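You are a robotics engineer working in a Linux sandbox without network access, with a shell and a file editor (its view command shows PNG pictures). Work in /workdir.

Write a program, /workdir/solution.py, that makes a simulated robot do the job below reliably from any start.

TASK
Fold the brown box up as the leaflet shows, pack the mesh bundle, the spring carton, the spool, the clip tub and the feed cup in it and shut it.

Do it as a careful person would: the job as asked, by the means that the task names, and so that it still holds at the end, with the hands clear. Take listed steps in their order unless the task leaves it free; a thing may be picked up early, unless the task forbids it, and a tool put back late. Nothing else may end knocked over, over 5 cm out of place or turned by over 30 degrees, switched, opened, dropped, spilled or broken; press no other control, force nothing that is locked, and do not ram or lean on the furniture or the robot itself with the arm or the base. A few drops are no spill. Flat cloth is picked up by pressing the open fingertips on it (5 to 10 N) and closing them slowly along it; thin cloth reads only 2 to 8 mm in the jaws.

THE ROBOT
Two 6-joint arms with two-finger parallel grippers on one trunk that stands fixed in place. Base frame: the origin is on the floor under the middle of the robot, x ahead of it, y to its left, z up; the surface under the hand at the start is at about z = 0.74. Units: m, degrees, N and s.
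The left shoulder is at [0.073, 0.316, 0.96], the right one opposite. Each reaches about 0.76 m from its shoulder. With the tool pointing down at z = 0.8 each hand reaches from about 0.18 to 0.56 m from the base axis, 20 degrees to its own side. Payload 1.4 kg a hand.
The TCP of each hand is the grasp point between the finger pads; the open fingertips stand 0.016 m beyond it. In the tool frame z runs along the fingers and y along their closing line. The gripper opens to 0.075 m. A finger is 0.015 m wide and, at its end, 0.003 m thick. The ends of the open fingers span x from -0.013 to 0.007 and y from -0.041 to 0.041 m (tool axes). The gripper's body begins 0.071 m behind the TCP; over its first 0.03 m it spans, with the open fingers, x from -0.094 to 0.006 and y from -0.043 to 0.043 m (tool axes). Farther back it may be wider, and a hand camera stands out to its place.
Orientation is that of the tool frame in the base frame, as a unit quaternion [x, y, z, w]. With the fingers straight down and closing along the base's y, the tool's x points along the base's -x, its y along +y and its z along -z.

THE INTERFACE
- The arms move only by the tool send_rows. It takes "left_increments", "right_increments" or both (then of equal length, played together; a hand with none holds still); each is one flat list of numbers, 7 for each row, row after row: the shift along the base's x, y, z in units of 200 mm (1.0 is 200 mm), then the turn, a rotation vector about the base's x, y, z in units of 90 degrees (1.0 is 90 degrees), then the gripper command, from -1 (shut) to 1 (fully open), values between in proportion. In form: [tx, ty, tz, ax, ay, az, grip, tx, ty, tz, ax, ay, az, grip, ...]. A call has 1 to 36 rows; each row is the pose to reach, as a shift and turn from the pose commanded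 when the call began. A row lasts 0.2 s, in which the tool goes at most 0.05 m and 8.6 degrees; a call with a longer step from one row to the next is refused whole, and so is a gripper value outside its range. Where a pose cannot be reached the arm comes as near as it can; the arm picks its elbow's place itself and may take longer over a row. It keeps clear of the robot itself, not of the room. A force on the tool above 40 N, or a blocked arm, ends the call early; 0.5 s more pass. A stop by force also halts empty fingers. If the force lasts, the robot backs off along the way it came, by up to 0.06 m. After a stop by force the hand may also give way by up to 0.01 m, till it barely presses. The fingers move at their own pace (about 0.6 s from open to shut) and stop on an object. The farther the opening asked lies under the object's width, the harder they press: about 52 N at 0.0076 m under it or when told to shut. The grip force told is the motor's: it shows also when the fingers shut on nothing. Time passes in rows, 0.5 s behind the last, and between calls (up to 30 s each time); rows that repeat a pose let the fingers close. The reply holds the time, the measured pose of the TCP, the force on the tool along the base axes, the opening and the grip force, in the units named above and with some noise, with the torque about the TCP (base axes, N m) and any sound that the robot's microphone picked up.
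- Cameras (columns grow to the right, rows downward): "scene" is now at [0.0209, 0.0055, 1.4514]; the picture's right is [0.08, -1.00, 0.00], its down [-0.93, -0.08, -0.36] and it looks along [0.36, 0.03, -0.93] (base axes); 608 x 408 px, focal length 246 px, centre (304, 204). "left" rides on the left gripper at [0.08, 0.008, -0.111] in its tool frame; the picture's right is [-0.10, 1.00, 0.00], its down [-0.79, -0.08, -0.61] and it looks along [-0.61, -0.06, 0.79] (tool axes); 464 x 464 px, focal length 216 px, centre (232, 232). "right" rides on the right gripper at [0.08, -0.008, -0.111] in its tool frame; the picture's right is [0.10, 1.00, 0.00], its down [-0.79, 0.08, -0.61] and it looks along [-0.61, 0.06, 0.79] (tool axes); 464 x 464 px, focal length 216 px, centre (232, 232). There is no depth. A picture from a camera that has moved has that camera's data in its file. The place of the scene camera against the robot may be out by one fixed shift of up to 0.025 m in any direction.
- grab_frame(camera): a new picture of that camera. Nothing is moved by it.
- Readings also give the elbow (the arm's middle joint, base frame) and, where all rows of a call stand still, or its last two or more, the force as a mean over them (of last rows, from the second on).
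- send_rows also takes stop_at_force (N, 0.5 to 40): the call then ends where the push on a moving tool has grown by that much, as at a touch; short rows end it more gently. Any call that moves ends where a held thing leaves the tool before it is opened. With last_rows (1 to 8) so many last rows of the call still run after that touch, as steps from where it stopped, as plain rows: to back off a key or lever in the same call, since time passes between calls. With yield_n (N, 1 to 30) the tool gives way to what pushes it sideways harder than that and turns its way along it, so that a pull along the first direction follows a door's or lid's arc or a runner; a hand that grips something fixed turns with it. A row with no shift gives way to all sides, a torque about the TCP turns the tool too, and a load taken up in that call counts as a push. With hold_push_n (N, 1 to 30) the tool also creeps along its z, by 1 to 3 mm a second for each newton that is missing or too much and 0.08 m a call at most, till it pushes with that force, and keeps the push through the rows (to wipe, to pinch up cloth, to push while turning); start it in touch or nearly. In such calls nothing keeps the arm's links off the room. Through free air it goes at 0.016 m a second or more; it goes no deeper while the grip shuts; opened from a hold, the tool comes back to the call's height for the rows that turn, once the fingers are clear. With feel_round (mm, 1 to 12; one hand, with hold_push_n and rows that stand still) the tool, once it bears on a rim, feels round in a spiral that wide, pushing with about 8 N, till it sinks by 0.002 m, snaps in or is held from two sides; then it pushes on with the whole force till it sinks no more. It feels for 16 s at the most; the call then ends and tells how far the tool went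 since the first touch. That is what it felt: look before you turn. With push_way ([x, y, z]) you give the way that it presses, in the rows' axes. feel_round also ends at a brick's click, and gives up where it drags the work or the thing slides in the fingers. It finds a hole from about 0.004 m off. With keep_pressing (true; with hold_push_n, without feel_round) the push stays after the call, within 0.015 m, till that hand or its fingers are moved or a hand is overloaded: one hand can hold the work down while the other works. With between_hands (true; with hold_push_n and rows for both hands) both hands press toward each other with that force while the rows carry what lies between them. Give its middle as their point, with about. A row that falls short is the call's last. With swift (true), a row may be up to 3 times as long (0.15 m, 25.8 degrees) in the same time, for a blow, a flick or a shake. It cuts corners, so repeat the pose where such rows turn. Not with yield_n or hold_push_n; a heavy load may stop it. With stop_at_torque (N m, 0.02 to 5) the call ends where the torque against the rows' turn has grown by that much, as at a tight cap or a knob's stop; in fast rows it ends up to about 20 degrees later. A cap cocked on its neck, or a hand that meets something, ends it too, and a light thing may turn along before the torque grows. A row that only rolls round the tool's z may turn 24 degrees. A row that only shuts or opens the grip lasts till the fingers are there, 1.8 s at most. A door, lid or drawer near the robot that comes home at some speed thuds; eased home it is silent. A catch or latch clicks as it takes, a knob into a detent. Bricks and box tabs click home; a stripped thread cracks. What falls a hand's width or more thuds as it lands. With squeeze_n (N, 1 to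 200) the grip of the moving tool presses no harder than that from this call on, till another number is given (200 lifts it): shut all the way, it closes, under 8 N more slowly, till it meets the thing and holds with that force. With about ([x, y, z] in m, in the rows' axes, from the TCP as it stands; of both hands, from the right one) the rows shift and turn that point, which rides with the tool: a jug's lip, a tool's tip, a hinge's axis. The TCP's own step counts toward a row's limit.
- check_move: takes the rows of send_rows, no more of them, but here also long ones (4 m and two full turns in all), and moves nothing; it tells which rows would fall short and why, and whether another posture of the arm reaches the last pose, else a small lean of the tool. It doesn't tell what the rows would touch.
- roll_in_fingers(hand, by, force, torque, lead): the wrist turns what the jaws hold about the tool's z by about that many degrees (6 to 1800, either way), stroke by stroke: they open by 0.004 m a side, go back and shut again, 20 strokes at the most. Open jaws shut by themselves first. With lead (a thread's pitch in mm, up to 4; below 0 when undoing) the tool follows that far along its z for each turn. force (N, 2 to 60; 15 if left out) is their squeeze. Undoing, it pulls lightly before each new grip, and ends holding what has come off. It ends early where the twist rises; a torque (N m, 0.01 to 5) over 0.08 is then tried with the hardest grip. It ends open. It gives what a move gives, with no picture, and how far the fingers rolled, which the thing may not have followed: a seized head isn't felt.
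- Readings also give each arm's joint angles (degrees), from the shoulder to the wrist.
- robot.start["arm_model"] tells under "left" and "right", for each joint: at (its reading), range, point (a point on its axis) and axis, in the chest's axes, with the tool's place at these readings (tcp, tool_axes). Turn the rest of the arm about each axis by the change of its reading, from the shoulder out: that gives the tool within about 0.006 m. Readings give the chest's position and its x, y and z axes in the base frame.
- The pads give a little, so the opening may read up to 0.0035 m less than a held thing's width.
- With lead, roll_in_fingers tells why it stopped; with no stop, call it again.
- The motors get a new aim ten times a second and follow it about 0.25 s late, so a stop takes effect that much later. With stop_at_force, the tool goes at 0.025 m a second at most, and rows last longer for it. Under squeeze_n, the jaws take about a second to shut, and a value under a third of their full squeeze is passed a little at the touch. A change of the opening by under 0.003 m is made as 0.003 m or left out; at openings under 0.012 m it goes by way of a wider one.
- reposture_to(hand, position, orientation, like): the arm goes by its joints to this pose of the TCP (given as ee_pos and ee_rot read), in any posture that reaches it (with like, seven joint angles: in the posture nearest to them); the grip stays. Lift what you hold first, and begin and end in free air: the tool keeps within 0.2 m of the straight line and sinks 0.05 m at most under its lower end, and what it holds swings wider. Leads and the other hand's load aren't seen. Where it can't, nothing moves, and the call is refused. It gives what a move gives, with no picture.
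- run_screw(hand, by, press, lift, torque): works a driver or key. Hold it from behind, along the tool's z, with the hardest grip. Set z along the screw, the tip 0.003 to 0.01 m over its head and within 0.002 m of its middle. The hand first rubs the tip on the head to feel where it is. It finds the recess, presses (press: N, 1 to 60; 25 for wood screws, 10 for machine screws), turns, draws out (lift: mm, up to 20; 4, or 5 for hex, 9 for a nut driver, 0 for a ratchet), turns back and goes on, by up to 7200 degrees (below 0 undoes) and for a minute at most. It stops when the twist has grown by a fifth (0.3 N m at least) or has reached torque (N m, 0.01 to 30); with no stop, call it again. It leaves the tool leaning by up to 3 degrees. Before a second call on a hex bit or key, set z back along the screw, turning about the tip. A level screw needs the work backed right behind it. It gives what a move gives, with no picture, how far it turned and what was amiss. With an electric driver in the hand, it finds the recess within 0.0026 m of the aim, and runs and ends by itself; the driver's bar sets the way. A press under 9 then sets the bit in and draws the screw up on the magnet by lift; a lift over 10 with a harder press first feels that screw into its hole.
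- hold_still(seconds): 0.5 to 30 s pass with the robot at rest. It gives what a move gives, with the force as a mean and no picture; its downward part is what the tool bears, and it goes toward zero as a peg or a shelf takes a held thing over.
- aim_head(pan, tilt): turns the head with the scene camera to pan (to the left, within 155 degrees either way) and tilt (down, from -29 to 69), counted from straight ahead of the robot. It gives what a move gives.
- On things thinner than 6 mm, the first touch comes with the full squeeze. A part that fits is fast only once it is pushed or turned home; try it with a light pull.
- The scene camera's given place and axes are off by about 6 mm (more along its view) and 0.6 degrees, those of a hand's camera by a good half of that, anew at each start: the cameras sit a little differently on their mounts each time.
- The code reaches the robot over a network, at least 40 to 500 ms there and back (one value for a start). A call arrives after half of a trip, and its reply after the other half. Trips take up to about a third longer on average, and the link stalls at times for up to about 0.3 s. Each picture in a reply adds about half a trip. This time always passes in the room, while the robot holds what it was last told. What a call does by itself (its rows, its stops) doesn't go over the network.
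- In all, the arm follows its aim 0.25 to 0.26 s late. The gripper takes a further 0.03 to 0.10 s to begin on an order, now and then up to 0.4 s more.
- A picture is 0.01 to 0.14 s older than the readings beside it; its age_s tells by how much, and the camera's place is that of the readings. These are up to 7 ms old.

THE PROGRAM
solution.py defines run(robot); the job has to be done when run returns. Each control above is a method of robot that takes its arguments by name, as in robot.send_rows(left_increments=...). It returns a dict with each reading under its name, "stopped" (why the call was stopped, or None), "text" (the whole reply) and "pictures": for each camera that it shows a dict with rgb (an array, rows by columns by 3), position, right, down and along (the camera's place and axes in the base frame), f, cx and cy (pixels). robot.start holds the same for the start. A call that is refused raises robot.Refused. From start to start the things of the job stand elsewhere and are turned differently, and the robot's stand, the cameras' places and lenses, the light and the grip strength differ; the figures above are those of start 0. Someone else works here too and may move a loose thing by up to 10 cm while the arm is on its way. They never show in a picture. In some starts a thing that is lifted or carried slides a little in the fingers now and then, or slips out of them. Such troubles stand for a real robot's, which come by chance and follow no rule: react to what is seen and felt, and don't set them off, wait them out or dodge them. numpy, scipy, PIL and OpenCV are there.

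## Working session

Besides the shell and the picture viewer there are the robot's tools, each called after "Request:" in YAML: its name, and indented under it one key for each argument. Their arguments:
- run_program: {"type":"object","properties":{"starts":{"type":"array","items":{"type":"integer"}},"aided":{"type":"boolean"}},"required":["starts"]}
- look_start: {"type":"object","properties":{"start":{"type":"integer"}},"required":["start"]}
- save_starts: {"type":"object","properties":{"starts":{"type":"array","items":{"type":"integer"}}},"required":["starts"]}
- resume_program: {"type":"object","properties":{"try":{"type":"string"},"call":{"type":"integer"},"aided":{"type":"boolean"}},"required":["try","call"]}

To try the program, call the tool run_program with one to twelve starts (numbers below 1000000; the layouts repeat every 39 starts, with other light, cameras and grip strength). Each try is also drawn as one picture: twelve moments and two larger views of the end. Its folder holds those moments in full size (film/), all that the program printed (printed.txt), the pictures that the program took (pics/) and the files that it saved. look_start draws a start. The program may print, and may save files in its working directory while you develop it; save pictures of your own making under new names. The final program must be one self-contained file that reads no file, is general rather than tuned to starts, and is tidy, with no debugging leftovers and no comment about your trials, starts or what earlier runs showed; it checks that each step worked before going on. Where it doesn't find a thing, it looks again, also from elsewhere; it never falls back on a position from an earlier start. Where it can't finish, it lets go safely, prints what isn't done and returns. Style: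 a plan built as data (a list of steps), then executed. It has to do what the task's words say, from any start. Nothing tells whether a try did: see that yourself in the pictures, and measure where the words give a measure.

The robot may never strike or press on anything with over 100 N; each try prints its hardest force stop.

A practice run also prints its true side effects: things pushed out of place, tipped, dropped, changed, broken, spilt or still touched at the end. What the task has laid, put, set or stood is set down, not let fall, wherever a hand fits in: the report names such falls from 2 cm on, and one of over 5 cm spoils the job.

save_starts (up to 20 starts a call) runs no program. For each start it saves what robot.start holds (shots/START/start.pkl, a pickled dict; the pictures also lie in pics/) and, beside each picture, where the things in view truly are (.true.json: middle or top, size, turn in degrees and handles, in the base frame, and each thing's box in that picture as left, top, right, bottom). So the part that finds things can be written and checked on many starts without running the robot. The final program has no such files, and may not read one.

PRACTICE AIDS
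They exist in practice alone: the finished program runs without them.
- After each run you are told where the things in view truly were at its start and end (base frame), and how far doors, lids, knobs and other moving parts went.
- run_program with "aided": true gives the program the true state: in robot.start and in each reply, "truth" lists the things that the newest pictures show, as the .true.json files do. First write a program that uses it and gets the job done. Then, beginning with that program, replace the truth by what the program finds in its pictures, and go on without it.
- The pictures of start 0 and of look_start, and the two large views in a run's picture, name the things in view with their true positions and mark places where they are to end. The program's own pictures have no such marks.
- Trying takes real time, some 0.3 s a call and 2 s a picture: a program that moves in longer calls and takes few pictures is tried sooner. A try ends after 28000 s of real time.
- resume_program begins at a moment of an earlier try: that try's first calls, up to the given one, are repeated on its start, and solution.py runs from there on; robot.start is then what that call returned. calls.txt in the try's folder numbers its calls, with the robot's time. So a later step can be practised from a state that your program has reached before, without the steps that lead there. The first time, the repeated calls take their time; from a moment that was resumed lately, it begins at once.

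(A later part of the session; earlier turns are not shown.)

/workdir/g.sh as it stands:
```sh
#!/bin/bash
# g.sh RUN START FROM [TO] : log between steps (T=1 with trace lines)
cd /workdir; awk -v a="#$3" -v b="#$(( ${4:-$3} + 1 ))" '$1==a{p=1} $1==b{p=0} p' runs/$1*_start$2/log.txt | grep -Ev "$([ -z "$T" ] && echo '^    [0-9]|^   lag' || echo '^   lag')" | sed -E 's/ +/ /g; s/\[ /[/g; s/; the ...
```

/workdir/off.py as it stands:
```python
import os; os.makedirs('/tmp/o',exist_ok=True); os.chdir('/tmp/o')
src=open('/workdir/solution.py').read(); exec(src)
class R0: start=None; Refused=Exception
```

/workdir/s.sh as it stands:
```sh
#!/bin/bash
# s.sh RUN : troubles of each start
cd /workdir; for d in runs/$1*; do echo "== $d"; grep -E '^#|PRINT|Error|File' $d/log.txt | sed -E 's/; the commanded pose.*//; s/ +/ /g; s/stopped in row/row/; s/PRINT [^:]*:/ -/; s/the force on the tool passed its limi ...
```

Request:
run_program:
  starts: [7,4,6,19,31,10,14,20,18,1]
  aided: true

```text
start 7: the program ran to its end; ended at 1838 s after 900 calls; force stops 3, the hardest at 40 N; side effects: none; picture: runs/124_start7/film.png
truly, at the start (base frame, m): brown box middle [0.392, -0.021, 0.741], turned -20.0 degrees; mesh bundle middle [0.294, 0.39, 0.75], turned -126.0 degrees; brown box inside top [0.393, -0.019, 0.743], turned -20.0 degrees; spring carton middle [0.383, -0.302, 0.753], turned -139.0 degrees; spool middle [0.591, 0.452, 0.752], turned -41.0 degrees; clip tub middle [0.619, 0.325, 0.754], turned -68.0 degrees; feed cup middle [0.502, -0.314, 0.755], turned 7.0 degrees; brown box left lid wing middle [0.367, 0.216, 0.741], turned to 0.0 degrees (shut 90.0, open 0.0); brown box left back ear middle [0.322, 0.119, 0.741], turned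 to 0.0 degrees (shut 90.0, open 0.0); brown box lid middle [0.463, 0.178, 0.741], turned to 0.0 degrees (shut 90.0, open 0.0); brown box back wall middle [0.429, 0.081, 0.741], turned to -0.0 degrees (shut 90.0, open 0.0); brown box lid flap middle [0.496, 0.271, 0.741], turned to 0.0 degrees (shut 90.0, open 0.0); brown box left front ear middle [0.249, -0.087, 0.741], turned to -0.0 degrees (shut 90.0, open 0.0); brown box front wall middle [0.356, -0.123, 0.741], turned to -0.0 degrees (shut 90.0, open 0.0); brown box wall top middle [0.347, -0.146, 0.741], turned to -0.0 degrees (shut 90.0, open 0.0); brown box inner wall middle [0.339, -0.169, 0.741], turned to 0.0 degrees (shut 90.0, open 0.0)
truly, at the end (base frame, m): brown box middle [0.337, 0.017, 0.741], turned -1.0 degrees; mesh bundle middle [0.297, -0.015, 0.753], turned 179.0 degrees; brown box inside top [0.337, 0.018, 0.743], turned -1.0 degrees; spring carton middle [0.38, -0.017, 0.756], turned 178.0 degrees; spool middle [0.283, 0.057, 0.755], turned 48.0 degrees; clip tub middle [0.389, 0.056, 0.757], turned -55.0 degrees; feed cup middle [0.337, 0.055, 0.758], turned 21.0 degrees; brown box left back ear middle [0.271, 0.101, 0.763], turned to 90.1 degrees (shut 90.0, open 0.0); brown box wall top middle [0.336, -0.067, 0.785], turned to 77.6 degrees (shut 90.0, open 0.0); brown box back wall middle [0.339, 0.104, 0.763], turned to 87.5 degrees (shut 90.0, open 0.0); brown box front wall middle [0.336, -0.07, 0.763], turned to 89.5 degrees (shut 90.0, open 0.0); brown box inner wall middle [0.336, -0.063, 0.765], turned to 101.2 degrees (shut 90.0, open 0.0); brown box right back ear middle [0.406, 0.099, 0.763], turned to 90.1 degrees (shut 90.0, open 0.0)
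truly, parts that move: brown box left lid wing turns from 90 (shut) to 0 (open) degrees: 0 at the start, 0 to 159.6 on the way, 87.5 at the end; brown box left back ear turns from 90 (shut) to 0 (open) degrees: 0 at the start, -25.1 to 172 on the way, 90.1 at the end; brown box lid turns from 90 (shut) to 0 (open) degrees: 0 at the start, -1.3 to 94.9 on the way, 94.8 at the end; brown box back wall turns from 90 (shut) to 0 (open) degrees: -0 at the start, -0.3 to 89 on the way, 87.5 at the end; brown box lid flap turns from 90 (shut) to 0 (open) degrees: 0 at the start, 0 to 117 on the way, 84.9 at the end; brown box left front ear turns from 90 (shut) to 0 (open) degrees: -0 at the start, -25.1 to 150.5 on the way, 89.6 at the end; brown box front wall turns from 90 (shut) to 0 (open) degrees: -0 at the start, -0.6 to 90.7 on the way, 89.5 at the end; brown box wall top turns from 90 (shut) to 0 (open) degrees: -0 at the start, -1.3 to 79.8 on the way, 77.6 at the end

start 4: the program ran to its end; ended at 1829 s after 940 calls; force stops 2, the hardest at 40 N; side effects: none; picture: runs/124_start4/film.png
truly, at the start (base frame, m): brown box middle [0.286, -0.059, 0.741], turned -4.0 degrees; mesh bundle middle [0.301, 0.34, 0.75], turned 115.0 degrees; brown box inside top [0.286, -0.058, 0.743], turned -4.0 degrees; spring carton middle [0.361, -0.518, 0.753], turned 166.0 degrees; spool middle [0.393, 0.386, 0.752], turned -105.0 degrees; clip tub middle [0.451, 0.272, 0.754], turned -94.0 degrees; feed cup middle [0.415, -0.327, 0.755], turned 109.0 degrees; brown box lid middle [0.302, 0.151, 0.741], turned to 0.0 degrees (shut 90.0, open 0.0); brown box right lid wing middle [0.405, 0.146, 0.741], turned to 0.0 degrees (shut 90.0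, open 0.0); brown box lid flap middle [0.309, 0.25, 0.741], turned to 0.0 degrees (shut 90.0, open 0.0); brown box back wall middle [0.294, 0.049, 0.741], turned to -0.0 degrees (shut 90.0, open 0.0); brown box left lid wing middle [0.199, 0.162, 0.741], turned to 0.0 degrees (shut 90.0, open 0.0); brown box right back ear middle [0.406, 0.039, 0.741], turned to 0.0 degrees (shut 90.0, open 0.0); brown box front wall middle [0.278, -0.167, 0.741], turned to -0.0 degrees (shut 90.0, open 0.0); brown box wall top middle [0.276, -0.192, 0.741], turned to -0.0 degrees (shut 90.0, open 0.0); brown box right front ear middle [0.39, -0.178, 0.741], turned to -0.0 degrees (shut 90.0, open 0.0)
truly, at the end (base frame, m): brown box middle [0.336, -0.01, 0.741], turned -2.0 degrees; mesh bundle middle [0.294, -0.044, 0.753], turned 177.0 degrees; brown box inside top [0.336, -0.008, 0.743], turned -2.0 degrees; spring carton middle [0.375, -0.045, 0.756], turned 179.0 degrees; spool middle [0.285, 0.032, 0.755], turned -123.0 degrees; clip tub middle [0.392, 0.03, 0.757], turned -113.0 degrees; feed cup middle [0.337, 0.026, 0.758], turned 118.0 degrees; brown box wall top middle [0.333, -0.093, 0.785], turned to 78.3 degrees (shut 90.0, open 0.0); brown box left front ear middle [0.268, -0.091, 0.763], turned to 89.6 degrees (shut 90.0, open 0.0); brown box front wall middle [0.333, -0.096, 0.763], turned to 89.5 degrees (shut 90.0, open 0.0); brown box inner wall middle [0.333, -0.089, 0.765], turned to 100.6 degrees (shut 90.0, open 0.0); brown box left back ear middle [0.271, 0.076, 0.763], turned to 89.7 degrees (shut 90.0, open 0.0); brown box back wall middle [0.339, 0.078, 0.763], turned to 87.3 degrees (shut 90.0, open 0.0)
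truly, parts that move: brown box lid turns from 90 (shut) to 0 (open) degrees: 0 at the start, -1.4 to 95.1 on the way, 95.1 at the end; brown box right lid wing turns from 90 (shut) to 0 (open) degrees: 0 at the start, 0 to 162.4 on the way, 87.5 at the end; brown box lid flap turns from 90 (shut) to 0 (open) degrees: 0 at the start, 0 to 109.6 on the way, 84.6 at the end; brown box back wall turns from 90 (shut) to 0 (open) degrees: -0 at the start, -0.6 to 89 on the way, 87.3 at the end; brown box left lid wing turns from 90 (shut) to 0 (open) degrees: 0 at the start, 0 to 164.6 on the way, 87.5 at the end; brown box right back ear turns from 90 (shut) to 0 (open) degrees: 0 at the start, -12.9 to 172 on the way, 91.6 at the end; brown box front wall turns from 90 (shut) to 0 (open) degrees: -0 at the start, -12.2 to 90.7 on the way, 89.5 at the end; brown box wall top turns from 90 (shut) to 0 (open) degrees: -0 at the start, -1.1 to 81.2 on the way, 78.3 at the end

start 6: the program ran to its end; ended at 1691 s after 887 calls; force stops 2, the hardest at 40 N; side effects: none; picture: runs/124_start6/film.png
truly, at the start (base frame, m): brown box middle [0.41, -0.126, 0.741], turned 6.0 degrees; mesh bundle middle [0.549, 0.241, 0.75], turned -141.0 degrees; brown box inside top [0.409, -0.124, 0.743], turned 6.0 degrees; spring carton middle [0.318, -0.37, 0.753], turned 62.0 degrees; spool middle [0.388, 0.398, 0.752], turned -174.0 degrees; clip tub middle [0.522, 0.416, 0.754], turned 120.0 degrees; feed cup middle [0.505, -0.459, 0.755], turned 76.0 degrees; brown box left side middle [0.297, -0.138, 0.741], turned to 0.0 degrees (shut 90.0, open 0.0); brown box left front ear middle [0.309, -0.247, 0.741], turned to -0.0 degrees (shut 90.0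, open 0.0); brown box left back ear middle [0.286, -0.03, 0.741], turned to 0.0 degrees (shut 90.0, open 0.0); brown box front wall middle [0.421, -0.234, 0.741], turned to -0.0 degrees (shut 90.0, open 0.0); brown box wall top middle [0.423, -0.258, 0.741], turned to -0.0 degrees (shut 90.0, open 0.0); brown box inner wall middle [0.426, -0.283, 0.741], turned to 0.0 degrees (shut 90.0, open 0.0); brown box back wall middle [0.399, -0.018, 0.741], turned to -0.0 degrees (shut 90.0, open 0.0); brown box left lid wing middle [0.285, 0.076, 0.741], turned to 0.0 degrees (shut 90.0, open 0.0); brown box right side middle [0.522, -0.114, 0.741], turned to 0.0 degrees (shut 90.0, open 0.0)
truly, at the end (base frame, m): brown box middle [0.34, -0.01, 0.741], turned -3.0 degrees; mesh bundle middle [0.3, -0.04, 0.753], turned 178.0 degrees; brown box inside top [0.34, -0.009, 0.743], turned -3.0 degrees; spring carton middle [0.38, -0.044, 0.756], turned -2.0 degrees; spool middle [0.287, 0.033, 0.755], turned 169.0 degrees; clip tub middle [0.398, 0.029, 0.757], turned 104.0 degrees; feed cup middle [0.341, 0.029, 0.758], turned 47.0 degrees; brown box wall top middle [0.336, -0.094, 0.785], turned to 77.2 degrees (shut 90.0, open 0.0); brown box left back ear middle [0.277, 0.075, 0.763], turned to 91.7 degrees (shut 90.0, open 0.0); brown box left front ear middle [0.272, -0.09, 0.763], turned to 89.6 degrees (shut 90.0, open 0.0); brown box back wall middle [0.344, 0.077, 0.763], turned to 88.7 degrees (shut 90.0, open 0.0); brown box front wall middle [0.336, -0.097, 0.763], turned to 89.5 degrees (shut 90.0, open 0.0); brown box inner wall middle [0.336, -0.09, 0.765], turned to 101.6 degrees (shut 90.0, open 0.0)
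truly, parts that move: brown box left side turns from 90 (shut) to 0 (open) degrees: 0 at the start, 0 to 144.8 on the way, 89.5 at the end; brown box left front ear turns from 90 (shut) to 0 (open) degrees: -0 at the start, -23.6 to 156.2 on the way, 89.6 at the end; brown box left back ear turns from 90 (shut) to 0 (open) degrees: 0 at the start, -23.5 to 172 on the way, 91.7 at the end; brown box front wall turns from 90 (shut) to 0 (open) degrees: -0 at the start, -0.7 to 91.1 on the way, 89.5 at the end; brown box wall top turns from 90 (shut) to 0 (open) degrees: -0 at the start, -1.5 to 79.5 on the way, 77.2 at the end; brown box inner wall turns from 90 (shut) to 0 (open) degrees: 0 at the start, 0 to 130.9 on the way, 101.6 at the end; brown box back wall turns from 90 (shut) to 0 (open) degrees: -0 at the start, -0.2 to 88.7 on the way, 88.7 at the end; brown box left lid wing turns from 90 (shut) to 0 (open) degrees: 0 at the start, 0 to 166.1 on the way, 87.5 at the end

start 19: the program ran to its end; ended at 1738 s after 939 calls; force stops 3, the hardest at 40 N; side effects: none; picture: runs/124_start19/film.png
truly, at the start (base frame, m): brown box middle [0.3, -0.06, 0.741], turned 6.0 degrees; mesh bundle middle [0.364, 0.446, 0.75], turned -14.0 degrees; brown box inside top [0.3, -0.059, 0.743], turned 6.0 degrees; spring carton middle [0.416, -0.499, 0.753], turned 15.0 degrees; spool middle [0.218, 0.379, 0.752], turned 29.0 degrees; clip tub middle [0.364, 0.349, 0.754], turned 71.0 degrees; feed cup middle [0.353, -0.355, 0.755], turned -18.0 degrees; brown box front wall middle [0.311, -0.168, 0.741], turned to -0.0 degrees (shut 90.0, open 0.0); brown box wall top middle [0.314, -0.193, 0.741], turned to -0.0 degrees (shut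 90.0, open 0.0); brown box inner wall middle [0.316, -0.217, 0.741], turned to 0.0 degrees (shut 90.0, open 0.0); brown box right front ear middle [0.424, -0.159, 0.741], turned to -0.0 degrees (shut 90.0, open 0.0); brown box right side middle [0.413, -0.049, 0.741], turned to 0.0 degrees (shut 90.0, open 0.0); brown box left front ear middle [0.199, -0.181, 0.741], turned to -0.0 degrees (shut 90.0, open 0.0); brown box left side middle [0.188, -0.072, 0.741], turned to 0.0 degrees (shut 90.0, open 0.0); brown box lid middle [0.279, 0.15, 0.741], turned to 0.0 degrees (shut 90.0, open 0.0); brown box lid flap middle [0.269, 0.248, 0.741], turned to 0.0 degrees (shut 90.0, open 0.0)
truly, at the end (base frame, m): brown box middle [0.328, -0.012, 0.741], turned 4.0 degrees; mesh bundle middle [0.291, -0.045, 0.753], turned 3.0 degrees; brown box inside top [0.328, -0.011, 0.743], turned 4.0 degrees; spring carton middle [0.373, -0.043, 0.756], turned 3.0 degrees; spool middle [0.269, 0.027, 0.755], turned -30.0 degrees; clip tub middle [0.378, 0.033, 0.757], turned 72.0 degrees; feed cup middle [0.325, 0.027, 0.758], turned 13.0 degrees; brown box wall top middle [0.333, -0.096, 0.785], turned to 77.1 degrees (shut 90.0, open 0.0); brown box front wall middle [0.333, -0.099, 0.763], turned to 89.5 degrees (shut 90.0, open 0.0); brown box inner wall middle [0.333, -0.092, 0.765], turned to 101.7 degrees (shut 90.0, open 0.0); brown box left back ear middle [0.256, 0.067, 0.763], turned to 89.8 degrees (shut 90.0, open 0.0); brown box back wall middle [0.323, 0.075, 0.763], turned to 87.3 degrees (shut 90.0, open 0.0)
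truly, parts that move: brown box front wall turns from 90 (shut) to 0 (open) degrees: -0 at the start, -9.3 to 90.8 on the way, 89.5 at the end; brown box wall top turns from 90 (shut) to 0 (open) degrees: -0 at the start, -1.8 to 79.6 on the way, 77.1 at the end; brown box inner wall turns from 90 (shut) to 0 (open) degrees: 0 at the start, 0 to 130.1 on the way, 101.7 at the end; brown box right front ear turns from 90 (shut) to 0 (open) degrees: -0 at the start, -21 to 172 on the way, 89.5 at the end; brown box right side turns from 90 (shut) to 0 (open) degrees: 0 at the start, 0 to 143.9 on the way, 89.6 at the end; brown box left front ear turns from 90 (shut) to 0 (open) degrees: -0 at the start, -25.3 to 159.3 on the way, 89.6 at the end; brown box left side turns from 90 (shut) to 0 (open) degrees: 0 at the start, 0 to 145.5 on the way, 89.6 at the end; brown box lid turns from 90 (shut) to 0 (open) degrees: 0 at the start, -1.5 to 95 on the way, 95 at the end

start 31: the program ran to its end; ended at 1020 s after 553 calls; force stops 1, the hardest at 40 N; side effects: none; picture: runs/124_start31/film.png
truly, at the start (base frame, m): brown box middle [0.458, -0.036, 0.741], turned 32.0 degrees; mesh bundle middle [0.521, 0.417, 0.75], turned -18.0 degrees; brown box inside top [0.457, -0.035, 0.743], turned 32.0 degrees; spring carton middle [0.537, -0.385, 0.753], turned -20.0 degrees; spool middle [0.729, 0.248, 0.752], turned 5.0 degrees; clip tub middle [0.531, 0.292, 0.754], turned -47.0 degrees; feed cup middle [0.389, -0.35, 0.755], turned 98.0 degrees; brown box left side middle [0.363, -0.097, 0.741], turned to 0.0 degrees (shut 90.0, open 0.0); brown box left back ear middle [0.305, -0.006, 0.741], turned to 0.0 degrees (shut 90.0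, open 0.0); brown box left front ear middle [0.422, -0.19, 0.741], turned to 0.0 degrees (shut 90.0, open 0.0); brown box front wall middle [0.516, -0.128, 0.741], turned to -0.0 degrees (shut 90.0, open 0.0); brown box back wall middle [0.4, 0.055, 0.741], turned to -0.0 degrees (shut 90.0, open 0.0); brown box wall top middle [0.53, -0.149, 0.741], turned to -0.0 degrees (shut 90.0, open 0.0); brown box left lid wing middle [0.256, 0.089, 0.741], turned to 0.0 degrees (shut 90.0, open 0.0); brown box inner wall middle [0.543, -0.169, 0.741], turned to 0.0 degrees (shut 90.0, open 0.0); brown box lid flap middle [0.292, 0.225, 0.741], turned to 0.0 degrees (shut 90.0, open 0.0)
truly, at the end (base frame, m): brown box middle [0.459, -0.129, 0.741], turned 5.0 degrees; mesh bundle middle [0.521, 0.417, 0.75], turned -18.0 degrees; brown box inside top [0.459, -0.127, 0.743], turned 5.0 degrees; spring carton middle [0.445, -0.42, 0.753], turned 0.0 degrees; spool middle [0.434, 0.365, 0.752], turned 16.0 degrees; clip tub middle [0.363, 0.366, 0.754], turned -47.0 degrees; feed cup middle [0.361, -0.396, 0.755], turned 113.0 degrees; brown box left front ear middle [0.396, -0.22, 0.77], turned to 86.2 degrees (shut 90.0, open 0.0); brown box inner wall middle [0.472, -0.273, 0.762], turned to 65.8 degrees (shut 90.0, open 0.0); brown box left side middle [0.362, -0.137, 0.762], turned to 73.5 degrees (shut 90.0, open 0.0); brown box wall top middle [0.471, -0.261, 0.742], turned to 0.7 degrees (shut 90.0, open 0.0); brown box lid flap middle [0.431, 0.18, 0.742], turned to 0.2 degrees (shut 90.0, open 0.0); brown box front wall middle [0.469, -0.236, 0.742], turned to 0.6 degrees (shut 90.0, open 0.0); brown box left lid wing middle [0.337, 0.075, 0.742], turned to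 0.7 degrees (shut 90.0, open 0.0); brown box right front ear middle [0.535, -0.206, 0.767], turned to 87.7 degrees (shut 90.0, open 0.0)
truly, parts that move: brown box left side turns from 90 (shut) to 0 (open) degrees: 0 at the start, 0 to 112.4 on the way, 73.5 at the end; brown box left back ear turns from 90 (shut) to 0 (open) degrees: 0 at the start, -1.4 to 0.5 on the way, -1.1 at the end; brown box left front ear turns from 90 (shut) to 0 (open) degrees: 0 at the start, -1.3 to 156.5 on the way, 86.2 at the end; brown box front wall turns from 90 (shut) to 0 (open) degrees: -0 at the start, -0.6 to 3.3 on the way, 0.6 at the end; brown box back wall turns from 90 (shut) to 0 (open) degrees: -0 at the start, -0.1 to 0.6 on the way, 0.1 at the end; brown box wall top turns from 90 (shut) to 0 (open) degrees: -0 at the start, -1.3 to 4.8 on the way, 0.7 at the end; brown box left lid wing turns from 90 (shut) to 0 (open) degrees: 0 at the start, 0 to 1 on the way, 0.7 at the end; brown box inner wall turns from 90 (shut) to 0 (open) degrees: 0 at the start, 0 to 130 on the way, 65.8 at the end

start 10: the program ran to its end; ended at 1812 s after 882 calls; force stops 3, the hardest at 40 N; side effects: none; picture: runs/124_start10/film.png
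truly, at the start (base frame, m): brown box middle [0.516, 0.19, 0.741], turned -173.0 degrees; mesh bundle middle [0.383, 0.436, 0.75], turned 58.0 degrees; brown box inside top [0.516, 0.189, 0.743], turned -173.0 degrees; spring carton middle [0.385, -0.114, 0.753], turned -88.0 degrees; spool middle [0.578, 0.434, 0.752], turned -7.0 degrees; clip tub middle [0.707, 0.422, 0.754], turned 27.0 degrees; feed cup middle [0.667, -0.315, 0.755], turned -136.0 degrees; brown box right front ear middle [0.389, 0.285, 0.741], turned to -0.0 degrees (shut 90.0, open 0.0); brown box right back ear middle [0.417, 0.069, 0.741], turned to 0.0 degrees (shut 90.0, open 0.0); brown box inner wall middle [0.495, 0.347, 0.741], turned to 0.0 degrees (shut 90.0, open 0.0); brown box wall top middle [0.498, 0.322, 0.741], turned to -0.0 degrees (shut 90.0, open 0.0); brown box right lid wing middle [0.44, -0.035, 0.741], turned to 0.0 degrees (shut 90.0, open 0.0); brown box right side middle [0.403, 0.176, 0.741], turned to 0.0 degrees (shut 90.0, open 0.0); brown box front wall middle [0.502, 0.298, 0.741], turned to -0.0 degrees (shut 90.0, open 0.0); brown box lid middle [0.543, -0.019, 0.741], turned to 0.0 degrees (shut 90.0, open 0.0); brown box back wall middle [0.529, 0.083, 0.741], turned to -0.0 degrees (shut 90.0, open 0.0)
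truly, at the end (base frame, m): brown box middle [0.389, 0.041, 0.741], turned 180.0 degrees; mesh bundle middle [0.35, 0.0, 0.753], turned 0.0 degrees; brown box inside top [0.389, 0.039, 0.743], turned 180.0 degrees; spring carton middle [0.427, 0.001, 0.756], turned 179.0 degrees; spool middle [0.332, 0.074, 0.755], turned 98.0 degrees; clip tub middle [0.442, 0.075, 0.757], turned -5.0 degrees; feed cup middle [0.389, 0.07, 0.758], turned -136.0 degrees; brown box right front ear middle [0.325, 0.125, 0.763], turned to 89.6 degrees (shut 90.0, open 0.0); brown box wall top middle [0.39, 0.124, 0.785], turned to 77.9 degrees (shut 90.0, open 0.0); brown box front wall middle [0.39, 0.128, 0.763], turned to 89.5 degrees (shut 90.0, open 0.0); brown box inner wall middle [0.39, 0.121, 0.765], turned to 101.0 degrees (shut 90.0, open 0.0); brown box lid flap middle [0.39, 0.116, 0.761], turned to 85.5 degrees (shut 90.0, open 0.0); brown box right side middle [0.298, 0.041, 0.763], turned to 89.5 degrees (shut 90.0, open 0.0)
truly, parts that move: brown box right front ear turns from 90 (shut) to 0 (open) degrees: -0 at the start, -26.9 to 155.7 on the way, 89.6 at the end; brown box right back ear turns from 90 (shut) to 0 (open) degrees: 0 at the start, -26.9 to 159.6 on the way, 85.3 at the end; brown box inner wall turns from 90 (shut) to 0 (open) degrees: 0 at the start, 0 to 130.4 on the way, 101 at the end; brown box wall top turns from 90 (shut) to 0 (open) degrees: -0 at the start, -1.3 to 80.4 on the way, 77.9 at the end; brown box right lid wing turns from 90 (shut) to 0 (open) degrees: 0 at the start, 0 to 163.4 on the way, 87.5 at the end; brown box right side turns from 90 (shut) to 0 (open) degrees: 0 at the start, 0 to 146.1 on the way, 89.5 at the end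; brown box front wall turns from 90 (shut) to 0 (open) degrees: -0 at the start, -0.5 to 91.5 on the way, 89.5 at the end; brown box lid turns from 90 (shut) to 0 (open) degrees: 0 at the start, -1.6 to 94.3 on the way, 94.3 at the end

start 14: the program ran to its end; ended at 1747 s after 890 calls; force stops 2, the hardest at 40 N; side effects: none; picture: runs/124_start14/film.png
truly, at the start (base frame, m): brown box middle [0.508, 0.057, 0.741], turned -169.0 degrees; mesh bundle middle [0.644, 0.272, 0.75], turned -153.0 degrees; brown box inside top [0.508, 0.056, 0.743], turned -169.0 degrees; spring carton middle [0.545, -0.431, 0.753], turned -179.0 degrees; spool middle [0.781, 0.284, 0.752], turned -92.0 degrees; clip tub middle [0.519, 0.432, 0.754], turned 72.0 degrees; feed cup middle [0.347, -0.256, 0.755], turned -164.0 degrees; brown box right front ear middle [0.376, 0.144, 0.741], turned to -0.0 degrees (shut 90.0, open 0.0); brown box right back ear middle [0.418, -0.07, 0.741], turned to 0.0 degrees (shut 90.0, open 0.0); brown box inner wall middle [0.477, 0.212, 0.741], turned to 0.0 degrees (shut 90.0, open 0.0); brown box right lid wing middle [0.448, -0.173, 0.741], turned to 0.0 degrees (shut 90.0, open 0.0); brown box wall top middle [0.482, 0.188, 0.741], turned to -0.0 degrees (shut 90.0, open 0.0); brown box front wall middle [0.487, 0.164, 0.741], turned to -0.0 degrees (shut 90.0, open 0.0); brown box right side middle [0.397, 0.035, 0.741], turned to 0.0 degrees (shut 90.0, open 0.0); brown box back wall middle [0.529, -0.049, 0.741], turned to -0.0 degrees (shut 90.0, open 0.0); brown box lid middle [0.549, -0.15, 0.741], turned to 0.0 degrees (shut 90.0, open 0.0)
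truly, at the end (base frame, m): brown box middle [0.384, 0.009, 0.741], turned -177.0 degrees; mesh bundle middle [0.346, -0.033, 0.753], turned -177.0 degrees; brown box inside top [0.384, 0.008, 0.743], turned -177.0 degrees; spring carton middle [0.428, -0.03, 0.756], turned -177.0 degrees; spool middle [0.33, 0.041, 0.755], turned -115.0 degrees; clip tub middle [0.431, 0.044, 0.757], turned 103.0 degrees; feed cup middle [0.384, 0.043, 0.758], turned -148.0 degrees; brown box right front ear middle [0.316, 0.09, 0.763], turned to 89.5 degrees (shut 90.0, open 0.0); brown box wall top middle [0.38, 0.093, 0.785], turned to 78.5 degrees (shut 90.0, open 0.0); brown box right back ear middle [0.32, -0.076, 0.763], turned to 90.8 degrees (shut 90.0, open 0.0); brown box front wall middle [0.38, 0.096, 0.763], turned to 89.5 degrees (shut 90.0, open 0.0); brown box inner wall middle [0.38, 0.089, 0.765], turned to 100.4 degrees (shut 90.0, open 0.0); brown box back wall middle [0.388, -0.078, 0.763], turned to 88.0 degrees (shut 90.0, open 0.0); brown box lid flap middle [0.381, 0.085, 0.761], turned to 85.6 degrees (shut 90.0, open 0.0)
truly, parts that move: brown box right front ear turns from 90 (shut) to 0 (open) degrees: -0 at the start, -23.4 to 153.2 on the way, 89.5 at the end; brown box right back ear turns from 90 (shut) to 0 (open) degrees: 0 at the start, -23.4 to 166.9 on the way, 90.8 at the end; brown box inner wall turns from 90 (shut) to 0 (open) degrees: 0 at the start, 0 to 130.6 on the way, 100.4 at the end; brown box right lid wing turns from 90 (shut) to 0 (open) degrees: 0 at the start, 0 to 165.5 on the way, 87.6 at the end; brown box wall top turns from 90 (shut) to 0 (open) degrees: -0 at the start, -1.2 to 80.9 on the way, 78.5 at the end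; brown box front wall turns from 90 (shut) to 0 (open) degrees: -0 at the start, -0.5 to 91.6 on the way, 89.5 at the end; brown box right side turns from 90 (shut) to 0 (open) degrees: 0 at the start, 0 to 144.8 on the way, 89.5 at the end; brown box back wall turns from 90 (shut) to 0 (open) degrees: -0 at the start, -0.2 to 89.6 on the way, 88 at the end

start 20: the program ran to its end; ended at 1976 s after 952 calls; force stops 2, the hardest at 40 N; side effects: none; picture: runs/124_start20/film.png
truly, at the start (base frame, m): brown box middle [0.386, 0.228, 0.741], turned 160.0 degrees; mesh bundle middle [0.35, 0.561, 0.75], turned -166.0 degrees; brown box inside top [0.385, 0.227, 0.743], turned 160.0 degrees; spring carton middle [0.327, -0.218, 0.753], turned 96.0 degrees; spool middle [0.653, 0.352, 0.752], turned 38.0 degrees; clip tub middle [0.572, 0.477, 0.754], turned 104.0 degrees; feed cup middle [0.45, -0.284, 0.755], turned 97.0 degrees; brown box right front ear middle [0.317, 0.37, 0.741], turned to -0.0 degrees (shut 90.0, open 0.0); brown box lid flap middle [0.281, -0.063, 0.741], turned to 0.0 degrees (shut 90.0, open 0.0); brown box right side middle [0.279, 0.267, 0.741], turned to 0.0 degrees (shut 90.0, open 0.0); brown box inner wall middle [0.439, 0.377, 0.741], turned to 0.0 degrees (shut 90.0, open 0.0); brown box wall top middle [0.431, 0.354, 0.741], turned to -0.0 degrees (shut 90.0, open 0.0); brown box front wall middle [0.423, 0.33, 0.741], turned to -0.0 degrees (shut 90.0, open 0.0); brown box left lid wing middle [0.411, -0.008, 0.741], turned to 0.0 degrees (shut 90.0, open 0.0); brown box lid middle [0.314, 0.03, 0.741], turned to 0.0 degrees (shut 90.0, open 0.0)
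truly, at the end (base frame, m): brown box middle [0.344, 0.039, 0.741], turned 178.0 degrees; mesh bundle middle [0.303, 0.002, 0.753], turned 178.0 degrees; brown box inside top [0.344, 0.037, 0.743], turned 178.0 degrees; spring carton middle [0.384, -0.002, 0.756], turned -2.0 degrees; spool middle [0.29, 0.075, 0.755], turned 51.0 degrees; clip tub middle [0.397, 0.069, 0.757], turned -32.0 degrees; feed cup middle [0.345, 0.072, 0.758], turned 97.0 degrees; brown box wall top middle [0.347, 0.122, 0.785], turned to 77.4 degrees (shut 90.0, open 0.0); brown box right front ear middle [0.283, 0.125, 0.763], turned to 89.6 degrees (shut 90.0, open 0.0); brown box front wall middle [0.347, 0.126, 0.763], turned to 89.5 degrees (shut 90.0, open 0.0); brown box inner wall middle [0.347, 0.118, 0.765], turned to 101.4 degrees (shut 90.0, open 0.0); brown box lid flap middle [0.347, 0.114, 0.761], turned to 84.6 degrees (shut 90.0, open 0.0); brown box right side middle [0.252, 0.043, 0.763], turned to 89.6 degrees (shut 90.0, open 0.0); brown box right lid wing middle [0.257, 0.038, 0.765], turned to 89.8 degrees (shut 90.0, open 0.0); brown box lid middle [0.344, 0.032, 0.781], turned to 95.0 degrees (shut 90.0, open 0.0); brown box right back ear middle [0.273, -0.042, 0.763], turned to 89.8 degrees (shut 90.0, open 0.0)
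truly, parts that move: brown box right front ear turns from 90 (shut) to 0 (open) degrees: -0 at the start, -33.8 to 157.3 on the way, 89.6 at the end; brown box lid flap turns from 90 (shut) to 0 (open) degrees: 0 at the start, 0 to 121.2 on the way, 84.6 at the end; brown box right side turns from 90 (shut) to 0 (open) degrees: 0 at the start, 0 to 148.4 on the way, 89.6 at the end; brown box inner wall turns from 90 (shut) to 0 (open) degrees: 0 at the start, 0 to 130.5 on the way, 101.4 at the end; brown box wall top turns from 90 (shut) to 0 (open) degrees: -0 at the start, -0.9 to 80.1 on the way, 77.4 at the end; brown box front wall turns from 90 (shut) to 0 (open) degrees: -0 at the start, -0.5 to 90.7 on the way, 89.5 at the end; brown box left lid wing turns from 90 (shut) to 0 (open) degrees: 0 at the start, 0 to 167.3 on the way, 89 at the end; brown box lid turns from 90 (shut) to 0 (open) degrees: 0 at the start, -1.3 to 95.1 on the way, 95 at the end

start 18: the program ran to its end; ended at 2072 s after 1013 calls; force stops 1, the hardest at 40 N; side effects: none; picture: runs/124_start18/film.png
truly, at the start (base frame, m): brown box middle [0.345, 0.146, 0.741], turned 173.0 degrees; mesh bundle middle [0.304, 0.519, 0.75], turned 64.0 degrees; brown box inside top [0.345, 0.144, 0.743], turned 173.0 degrees; spring carton middle [0.242, -0.277, 0.753], turned -126.0 degrees; spool middle [0.598, 0.362, 0.752], turned -67.0 degrees; clip tub middle [0.515, 0.502, 0.754], turned -79.0 degrees; feed cup middle [0.455, -0.212, 0.755], turned -132.0 degrees; brown box lid flap middle [0.305, -0.161, 0.741], turned to 0.0 degrees (shut 90.0, open 0.0); brown box right front ear middle [0.248, 0.27, 0.741], turned to -0.0 degrees (shut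 90.0, open 0.0); brown box inner wall middle [0.366, 0.302, 0.741], turned to 0.0 degrees (shut 90.0, open 0.0); brown box wall top middle [0.363, 0.278, 0.741], turned to -0.0 degrees (shut 90.0, open 0.0); brown box front wall middle [0.359, 0.253, 0.741], turned to -0.0 degrees (shut 90.0, open 0.0); brown box right side middle [0.233, 0.16, 0.741], turned to 0.0 degrees (shut 90.0, open 0.0); brown box left front ear middle [0.472, 0.241, 0.741], turned to -0.0 degrees (shut 90.0, open 0.0); brown box lid middle [0.318, -0.064, 0.741], turned to 0.0 degrees (shut 90.0, open 0.0); brown box left lid wing middle [0.42, -0.08, 0.741], turned to 0.0 degrees (shut 90.0, open 0.0)
truly, at the end (base frame, m): brown box middle [0.348, 0.038, 0.741], turned -180.0 degrees; mesh bundle middle [0.308, 0.002, 0.753], turned 0.0 degrees; brown box inside top [0.348, 0.037, 0.743], turned -180.0 degrees; spring carton middle [0.389, -0.002, 0.756], turned 180.0 degrees; spool middle [0.291, 0.072, 0.755], turned -27.0 degrees; clip tub middle [0.397, 0.072, 0.757], turned -35.0 degrees; feed cup middle [0.345, 0.071, 0.758], turned -149.0 degrees; brown box wall top middle [0.347, 0.122, 0.785], turned to 77.3 degrees (shut 90.0, open 0.0); brown box right front ear middle [0.283, 0.121, 0.763], turned to 89.6 degrees (shut 90.0, open 0.0); brown box front wall middle [0.347, 0.125, 0.763], turned to 89.5 degrees (shut 90.0, open 0.0); brown box inner wall middle [0.347, 0.118, 0.765], turned to 101.5 degrees (shut 90.0, open 0.0); brown box lid flap middle [0.347, 0.114, 0.761], turned to 85.0 degrees (shut 90.0, open 0.0); brown box right back ear middle [0.281, -0.045, 0.763], turned to 90.2 degrees (shut 90.0, open 0.0); brown box back wall middle [0.348, -0.049, 0.763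], turned to 87.6 degrees (shut 90.0, open 0.0)
truly, parts that move: brown box lid flap turns from 90 (shut) to 0 (open) degrees: 0 at the start, 0 to 124.6 on the way, 85 at the end; brown box right front ear turns from 90 (shut) to 0 (open) degrees: -0 at the start, -26.7 to 158.6 on the way, 89.6 at the end; brown box inner wall turns from 90 (shut) to 0 (open) degrees: 0 at the start, 0 to 130.1 on the way, 101.5 at the end; brown box wall top turns from 90 (shut) to 0 (open) degrees: -0 at the start, -1 to 80.1 on the way, 77.3 at the end; brown box front wall turns from 90 (shut) to 0 (open) degrees: -0 at the start, -10.4 to 90.7 on the way, 89.5 at the end; brown box right side turns from 90 (shut) to 0 (open) degrees: 0 at the start, 0 to 146 on the way, 89.6 at the end; brown box left front ear turns from 90 (shut) to 0 (open) degrees: -0 at the start, -10.7 to 172 on the way, 89.5 at the end; brown box lid turns from 90 (shut) to 0 (open) degrees: 0 at the start, -1.5 to 94.8 on the way, 94.8 at the end

start 1: the program ran to its end; ended at 1857 s after 972 calls; force stops 1, the hardest at 40 N; side effects: none; picture: runs/124_start1/film.png
truly, at the start (base frame, m): brown box middle [0.415, 0.15, 0.741], turned 178.0 degrees; mesh bundle middle [0.348, 0.585, 0.75], turned -149.0 degrees; brown box inside top [0.415, 0.148, 0.743], turned 178.0 degrees; spring carton middle [0.326, -0.288, 0.753], turned 168.0 degrees; spool middle [0.384, 0.412, 0.752], turned 147.0 degrees; clip tub middle [0.543, 0.544, 0.754], turned -57.0 degrees; feed cup middle [0.507, -0.275, 0.755], turned 118.0 degrees; brown box right front ear middle [0.305, 0.263, 0.741], turned to -0.0 degrees (shut 90.0, open 0.0); brown box inner wall middle [0.419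, 0.307, 0.741], turned to 0.0 degrees (shut 90.0, open 0.0); brown box wall top middle [0.419, 0.283, 0.741], turned to -0.0 degrees (shut 90.0, open 0.0); brown box lid flap middle [0.406, -0.16, 0.741], turned to 0.0 degrees (shut 90.0, open 0.0); brown box front wall middle [0.418, 0.258, 0.741], turned to -0.0 degrees (shut 90.0, open 0.0); brown box right side middle [0.302, 0.153, 0.741], turned to 0.0 degrees (shut 90.0, open 0.0); brown box right lid wing middle [0.306, -0.062, 0.741], turned to 0.0 degrees (shut 90.0, open 0.0); brown box left front ear middle [0.531, 0.257, 0.741], turned to -0.0 degrees (shut 90.0, open 0.0); brown box lid middle [0.409, -0.062, 0.741], turned to 0.0 degrees (shut 90.0, open 0.0)
truly, at the end (base frame, m): brown box middle [0.34, 0.036, 0.741], turned 180.0 degrees; mesh bundle middle [0.298, -0.001, 0.753], turned 180.0 degrees; brown box inside top [0.34, 0.035, 0.743], turned 180.0 degrees; spring carton middle [0.384, -0.006, 0.756], turned 179.0 degrees; spool middle [0.285, 0.07, 0.755], turned 132.0 degrees; clip tub middle [0.392, 0.07, 0.757], turned 18.0 degrees; feed cup middle [0.338, 0.068, 0.758], turned 131.0 degrees; brown box wall top middle [0.34, 0.12, 0.785], turned to 77.7 degrees (shut 90.0, open 0.0); brown box right front ear middle [0.276, 0.12, 0.763], turned to 89.6 degrees (shut 90.0, open 0.0); brown box front wall middle [0.34, 0.123, 0.763], turned to 89.5 degrees (shut 90.0, open 0.0); brown box inner wall middle [0.34, 0.116, 0.765], turned to 101.2 degrees (shut 90.0, open 0.0); brown box lid flap middle [0.34, 0.112, 0.763], turned to 85.2 degrees (shut 90.0, open 0.0); brown box right back ear middle [0.272, -0.047, 0.763], turned to 89.7 degrees (shut 90.0, open 0.0); brown box right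 side middle [0.248, 0.037, 0.763], turned to 89.4 degrees (shut 90.0, open 0.0)
truly, parts that move: brown box right front ear turns from 90 (shut) to 0 (open) degrees: -0 at the start, -32.5 to 155.8 on the way, 89.6 at the end; brown box inner wall turns from 90 (shut) to 0 (open) degrees: 0 at the start, 0 to 130.5 on the way, 101.2 at the end; brown box wall top turns from 90 (shut) to 0 (open) degrees: -0 at the start, -1.2 to 80.3 on the way, 77.7 at the end; brown box lid flap turns from 90 (shut) to 0 (open) degrees: 0 at the start, 0 to 120.8 on the way, 85.2 at the end; brown box front wall turns from 90 (shut) to 0 (open) degrees: -0 at the start, -0.6 to 90.7 on the way, 89.5 at the end; brown box right side turns from 90 (shut) to 0 (open) degrees: 0 at the start, 0 to 148 on the way, 89.4 at the end; brown box right lid wing turns from 90 (shut) to 0 (open) degrees: 0 at the start, 0 to 161.4 on the way, 87.4 at the end; brown box left front ear turns from 90 (shut) to 0 (open) degrees: -0 at the start, -14.2 to 160.1 on the way, 82.9 at the end
```

```bash
cd /workdir; ./s.sh 124 | cut -c1-220
```

```text
== runs/124_start1
#19 roll the inner wall over and lock its tabs @375 t712
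  - the tabs have not caught
#end @972 t1857 pics 109
== runs/124_start10
#12 fold the near side up @221 t483
  - the box is not to be made out
#end @882 t1812 pics 104
== runs/124_start14
#11 fold the far side up @190 t392
  - row 2 (left hand):  40 N 
#29 pack the clip tub @782 t1554
  - the clip tub is not in its place
#end @890 t1747 pics 113
== runs/124_start18
#14 turn the front ears in @302 t654
  - row 4 (left hand):  40 N 
#19 roll the inner wall over and lock its tabs @444 t908
  - the tabs have not caught
#end @1013 t2071 pics 112
== runs/124_start19
#end @939 t1738 pics 105
== runs/124_start20
#19 roll the inner wall over and lock its tabs @431 t887
  - the tabs have not caught
#end @952 t1976 pics 108
== runs/124_start31
#6 get the spool out of the way @49 t87
  - the spool slipped out
#17 straighten the near side @484 t883
  - the near side stands at 73 degrees
  - the near side stands at 73 degrees
  - the near side stands at 73 degrees
  - the near side stands at 73 degrees
  - straighten the near side; raise the front wall; roll the inner wall over and lock its tabs; square the box
#end @553 t1020 pics 76
== runs/124_start4
#end @940 t1829 pics 112
== runs/124_start6
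#12 fold the near side up @223 t442
  - row 1 (right hand):  40 N 
  - row 1 (right hand):  40 N 
#end @887 t1691 pics 106
== runs/124_start7
#end @900 t1838 pics 110
23:37
```

```bash
cd /workdir; ./g.sh 124 31 9 17 | cut -c1-150 | head -90
```

```text
#9 square the blank @115 t201
 118 l 116 0.96 (452 -31 33) e[-6 5 0.5]
 135 s 249 0.98 (419 -110 9) e[-10 0 0.2]
 137 l 147 0.98 (423 -106 9) e[-6 5 0.5]
 152 s 235 0.98 (411 -121 3) e[-8 3 0.4]
#10 start the inner wall's crease @152 t272
 154 r 127 0.85 (411 -123 4) e[-8 0 0.4]
 168 r 125 0.85 (410 -126 4) e[-8 -0 0.5] IW=11/13
 ! 178 ['row 3 (right hand): LEFT', [1, 2]] 
 185 r 125 0.85 (411 -129 4) e[-8 -0 0.6] IW=23/24
#11 fold the far side up @185 t338
 190 l 146 0.97 (413 -125 4) e[-6 4 0.6]
 207 s 236 0.98 (408 -125 3) e[-10 3 0.4]
 209 r 108 0.93 (410 -129 3) e[-7 -1 0.2]
 223 r 97 0.87 (413 -127 3) e[-6 1 0.2] RS=11/15
 237 r 92 0.89 (416 -127 3) e[-6 1 0.2] RS=20/24
 251 r 88 0.92 (418 -128 4) e[-6 1 0.1] RS=32/33
 ! 258 ['row 23 (right hand): LEFT', [0, 3]] 
 265 r 83 0.92 (408 -127 5) e[-4 0 0.6] RS=68/66
 ! 272 ['row 19 (right hand): LEFT', [1, 2]] 
 279 r 84 0.98 (402 -126 5) e[-4 -0 0.8] RS=76/74
 290 r 80 0.98 (403 -125 5) e[-6 1 0.6] RS=79/78
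 299 r 81 0.7 (406 -125 5) e[-4 1 1.0] RS=84/80
#12 fold the near side up @299 t565
 304 l 131 0.98 (405 -122 5) e[-5 4 0.7] RS=85/80
 321 s 226 0.98 (402 -123 4) e[-9 3 0.4]
 323 r 64 0.83 (403 -121 3) e[-8 5 -0.3]
 336 r 65 0.86 (405 -122 3) e[-8 4 0.1] LS=13/15
 350 r 73 0.85 (404 -124 3) e[-9 2 0.2] LS=-6/28
 ! 366 ['row 2 (right hand): LEFT', [0, 5]] 
 373 r 66 0.87 (404 -123 3) e[-7 3 0.2] LS=32/37
 ! 380 ['row 25 (right hand): LEFT', [0, 5]] 
 ! 381 ['row 7 (right hand): the arm was blocked (hand on something outside)', [1, 1]] 
 387 r 81 0.67 (409 -121 0) e[-21 9 -0.1] LS=90/73
#13 square the blank @387 t739
#14 turn the front ears in @387 t739
 394 r 116 0.94 (416 -130 1) e[-13 1 0.3] LS=89/73 LFE=-3/-1
 410 r 82 0.75 (417 -130 1) e[-13 1 0.6] LFE=76/81
 412 r 75 0.75 (415 -131 1) e[-15 0 0.7] LFE=78/81
 428 r 68 0.65 (416 -130 1) e[-14 1 0.7] LS=88/58 LFE=77/86
 430 r 82 0.92 (425 -129 1) e[-5 2 1.0] RFE=1/-1
 446 r 81 0.91 (421 -130 1) e[-9 1 0.3] RS=78/73 RFE=89/88
#15 crease the inner wall @447 t814
 452 r 165 0.65 (417 -128 0) e[-13 3 0.1] IW=22/24 LFE=80/86
 469 r 118 0.66 (419 -130 1) e[-11 2 0.2] IW=67/67 LFE=83/86
#16 straighten the far side @470 t856
 473 r 73 0.88 (424 -131 1) e[-7 0 0.3] RS=75/73 LS=80/58 LFE=82/86
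 484 r 79 0.84 (426 -130 1) e[-6 1 0.4] RS=82/80 LS=78/58 LFE=82/86
#17 straighten the near side @484 t883
 487 r 93 0.95 (425 -129 1) e[-7 2 0.1] LS=58/58
 ! 493 ['row 8 (right hand): 40 N ', [0, 5]] 
 499 r 92 0.96 (428 -128 2) e[-8 3 0.4] LS=74/74
 PRINT straighten the near side: the near side stands at 73 degrees
 503 s 342 0.99 (429 -129 2) e[-7 2 0.4]
 505 r 93 0.96 (429 -128 2) e[-7 2 0.4] LS=73/74
 516 r 92 0.95 (437 -128 3) e[-8 2 0.4] LS=74/74
 PRINT straighten the near side: the near side stands at 73 degrees
 520 s 341 0.99 (437 -128 3) e[-8 2 0.1]
 522 r 92 0.95 (437 -128 3) e[-8 2 0.4] LS=74/74
 533 r 89 0.92 (445 -128 4) e[-8 2 0.4] LS=74/74
 PRINT straighten the near side: the near side stands at 73 degrees
 537 s 341 0.99 (445 -128 4) e[-8 2 0.2]
 539 r 94 0.96 (445 -128 4) e[-8 2 0.4] LS=74/74
 550 r 94 0.96 (452 -127 6) e[-7 1 0.3] LS=74/74
 PRINT straighten the near side: the near side stands at 73 degrees
 PRINT Not done: straighten the near side; raise the front wall; the inner wall over and lock its tabs; square the box; turn the back ears in; fold th
#end @553 t1020 pics 76
```

View /workdir/runs/124_start19/film.png

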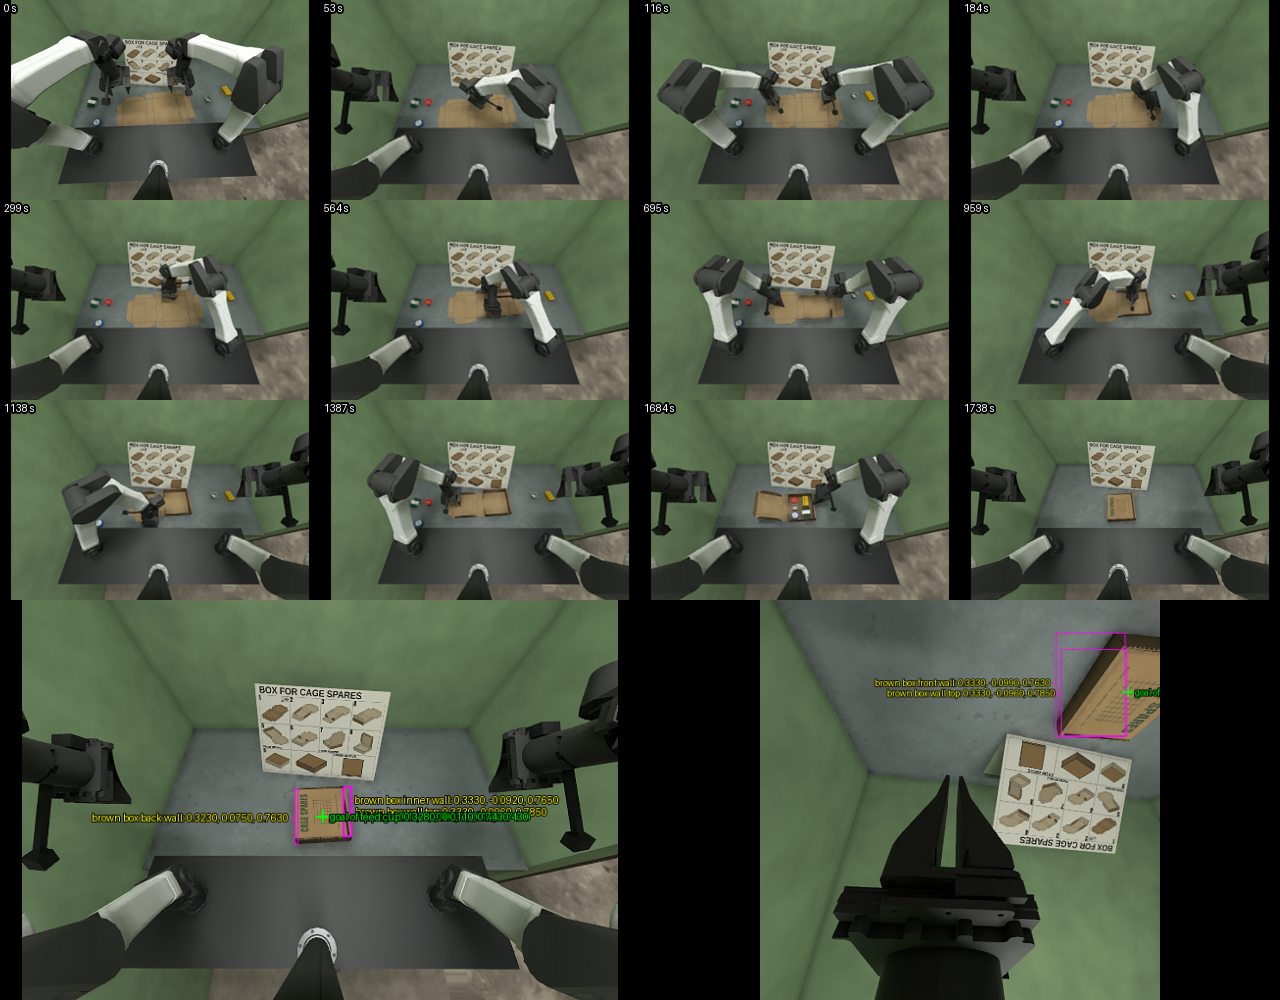

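```bash
cd /workdir; cat ev.py; ./v.py 124_start31 3 0.9 350 373 387; ./ev.py '124*' | tail -40 | cut -c1-170
```

```text
#!/usr/bin/env python3
"""ev.py RUNGLOB : redo all box fits, print summary"""
import sys
exec(open('/workdir/v.py').read().split("if __name__")[0].split('"""',2)[2])
out=[]
for f in sorted(glob.glob(f'/workdir/runs/{sys.argv[1]}/ob_*.pkl')):
    rig,sh,pic,loose,truth,ok=redo(f); _,ang=true_state(truth)
    err=[(n,np.degrees(rig.tracker.folds[NAMES.index(n)-1])-ang[n]) for n,_,_ in loose if n in ang]
    out.append((f.split('runs/')[1],sh.name,ok,*rig.quality,err))
    if not ok or rig.quality[1]<0.7 or any(abs(e)>4.5 for _,e in err): P(f.split('runs/')[1][4:-4],sh.name[0],ok,*rig.quality,*[f'{short(n)}{e:+.0f}' for n,e in err])
E=np.array([e for o in out if o[2] for _,e in o[5]])
P(len(out),'fails',sum(not o[2] for o in out),'count',np.mean([o[3] for o in out]).round(),'share',np.mean([o[4] for o in out]).round(3),'rms',np.sqrt(np.mean(E**2)).round(2),'med',np.median(abs(E)).round(2))
start18/ob_0580 l True 172 0.91 FW-6
start18/ob_0656 r True 163 0.96 LLW-8
start18/ob_0838 r True 171 0.63
start18/ob_1013 s True 474 0.91 BW+7
start19/ob_0111 r True 125 0.91 RS-5
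start19/ob_0521 r True 133 0.9 FW-5
start19/ob_0772 l True 155 0.64
start19/ob_0790 r True 100 0.63
start19/ob_0939 s True 484 0.92 BW+6
start20/ob_0219 l False 0 0.0 LS-6
start20/ob_0505 l True 131 0.81 FW-10
start20/ob_0568 l True 127 0.88 FW-5
start20/ob_0650 r True 136 0.97 LLW-6
start20/ob_0778 r True 149 0.63
start31/ob_0350 r True 73 0.85 LS-34
start31/ob_0373 r True 66 0.87 LS-5
start31/ob_0387 r True 81 0.67 LS+16
start31/ob_0410 r True 82 0.75 LFE-5
start31/ob_0428 r True 68 0.65 LFE-9
start31/ob_0452 r True 165 0.65 IW-2
start31/ob_0469 r True 118 0.66 IW+0
start4/ob_0030 r True 108 0.69
start4/ob_0163 r True 122 0.9 RS-5
start4/ob_0201 r True 97 0.69 RS+2
start4/ob_0212 r True 105 0.66 RS+3
start4/ob_0398 r True 97 0.61 LS+3
start4/ob_0699 l True 129 0.69 LLW+3
start4/ob_0732 l True 121 0.72 FL+6
start4/ob_0746 l True 130 0.92 FL+6
start4/ob_0757 l True 138 0.79 FL+5
start4/ob_0764 l False 124 0.45
start4/ob_0765 l False 132 0.47
start6/ob_0402 r True 106 0.56
start6/ob_0471 r True 169 0.91 FW-5
start6/ob_0729 r True 113 0.66
start6/ob_0887 s True 385 0.98 BW+5
start7/ob_0434 r True 105 0.64
start7/ob_0509 r True 135 0.88 FW-5
start7/ob_0749 r True 110 0.65
818 fails 6 count 157.0 share 0.908 rms 6.93 med 1.39
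```

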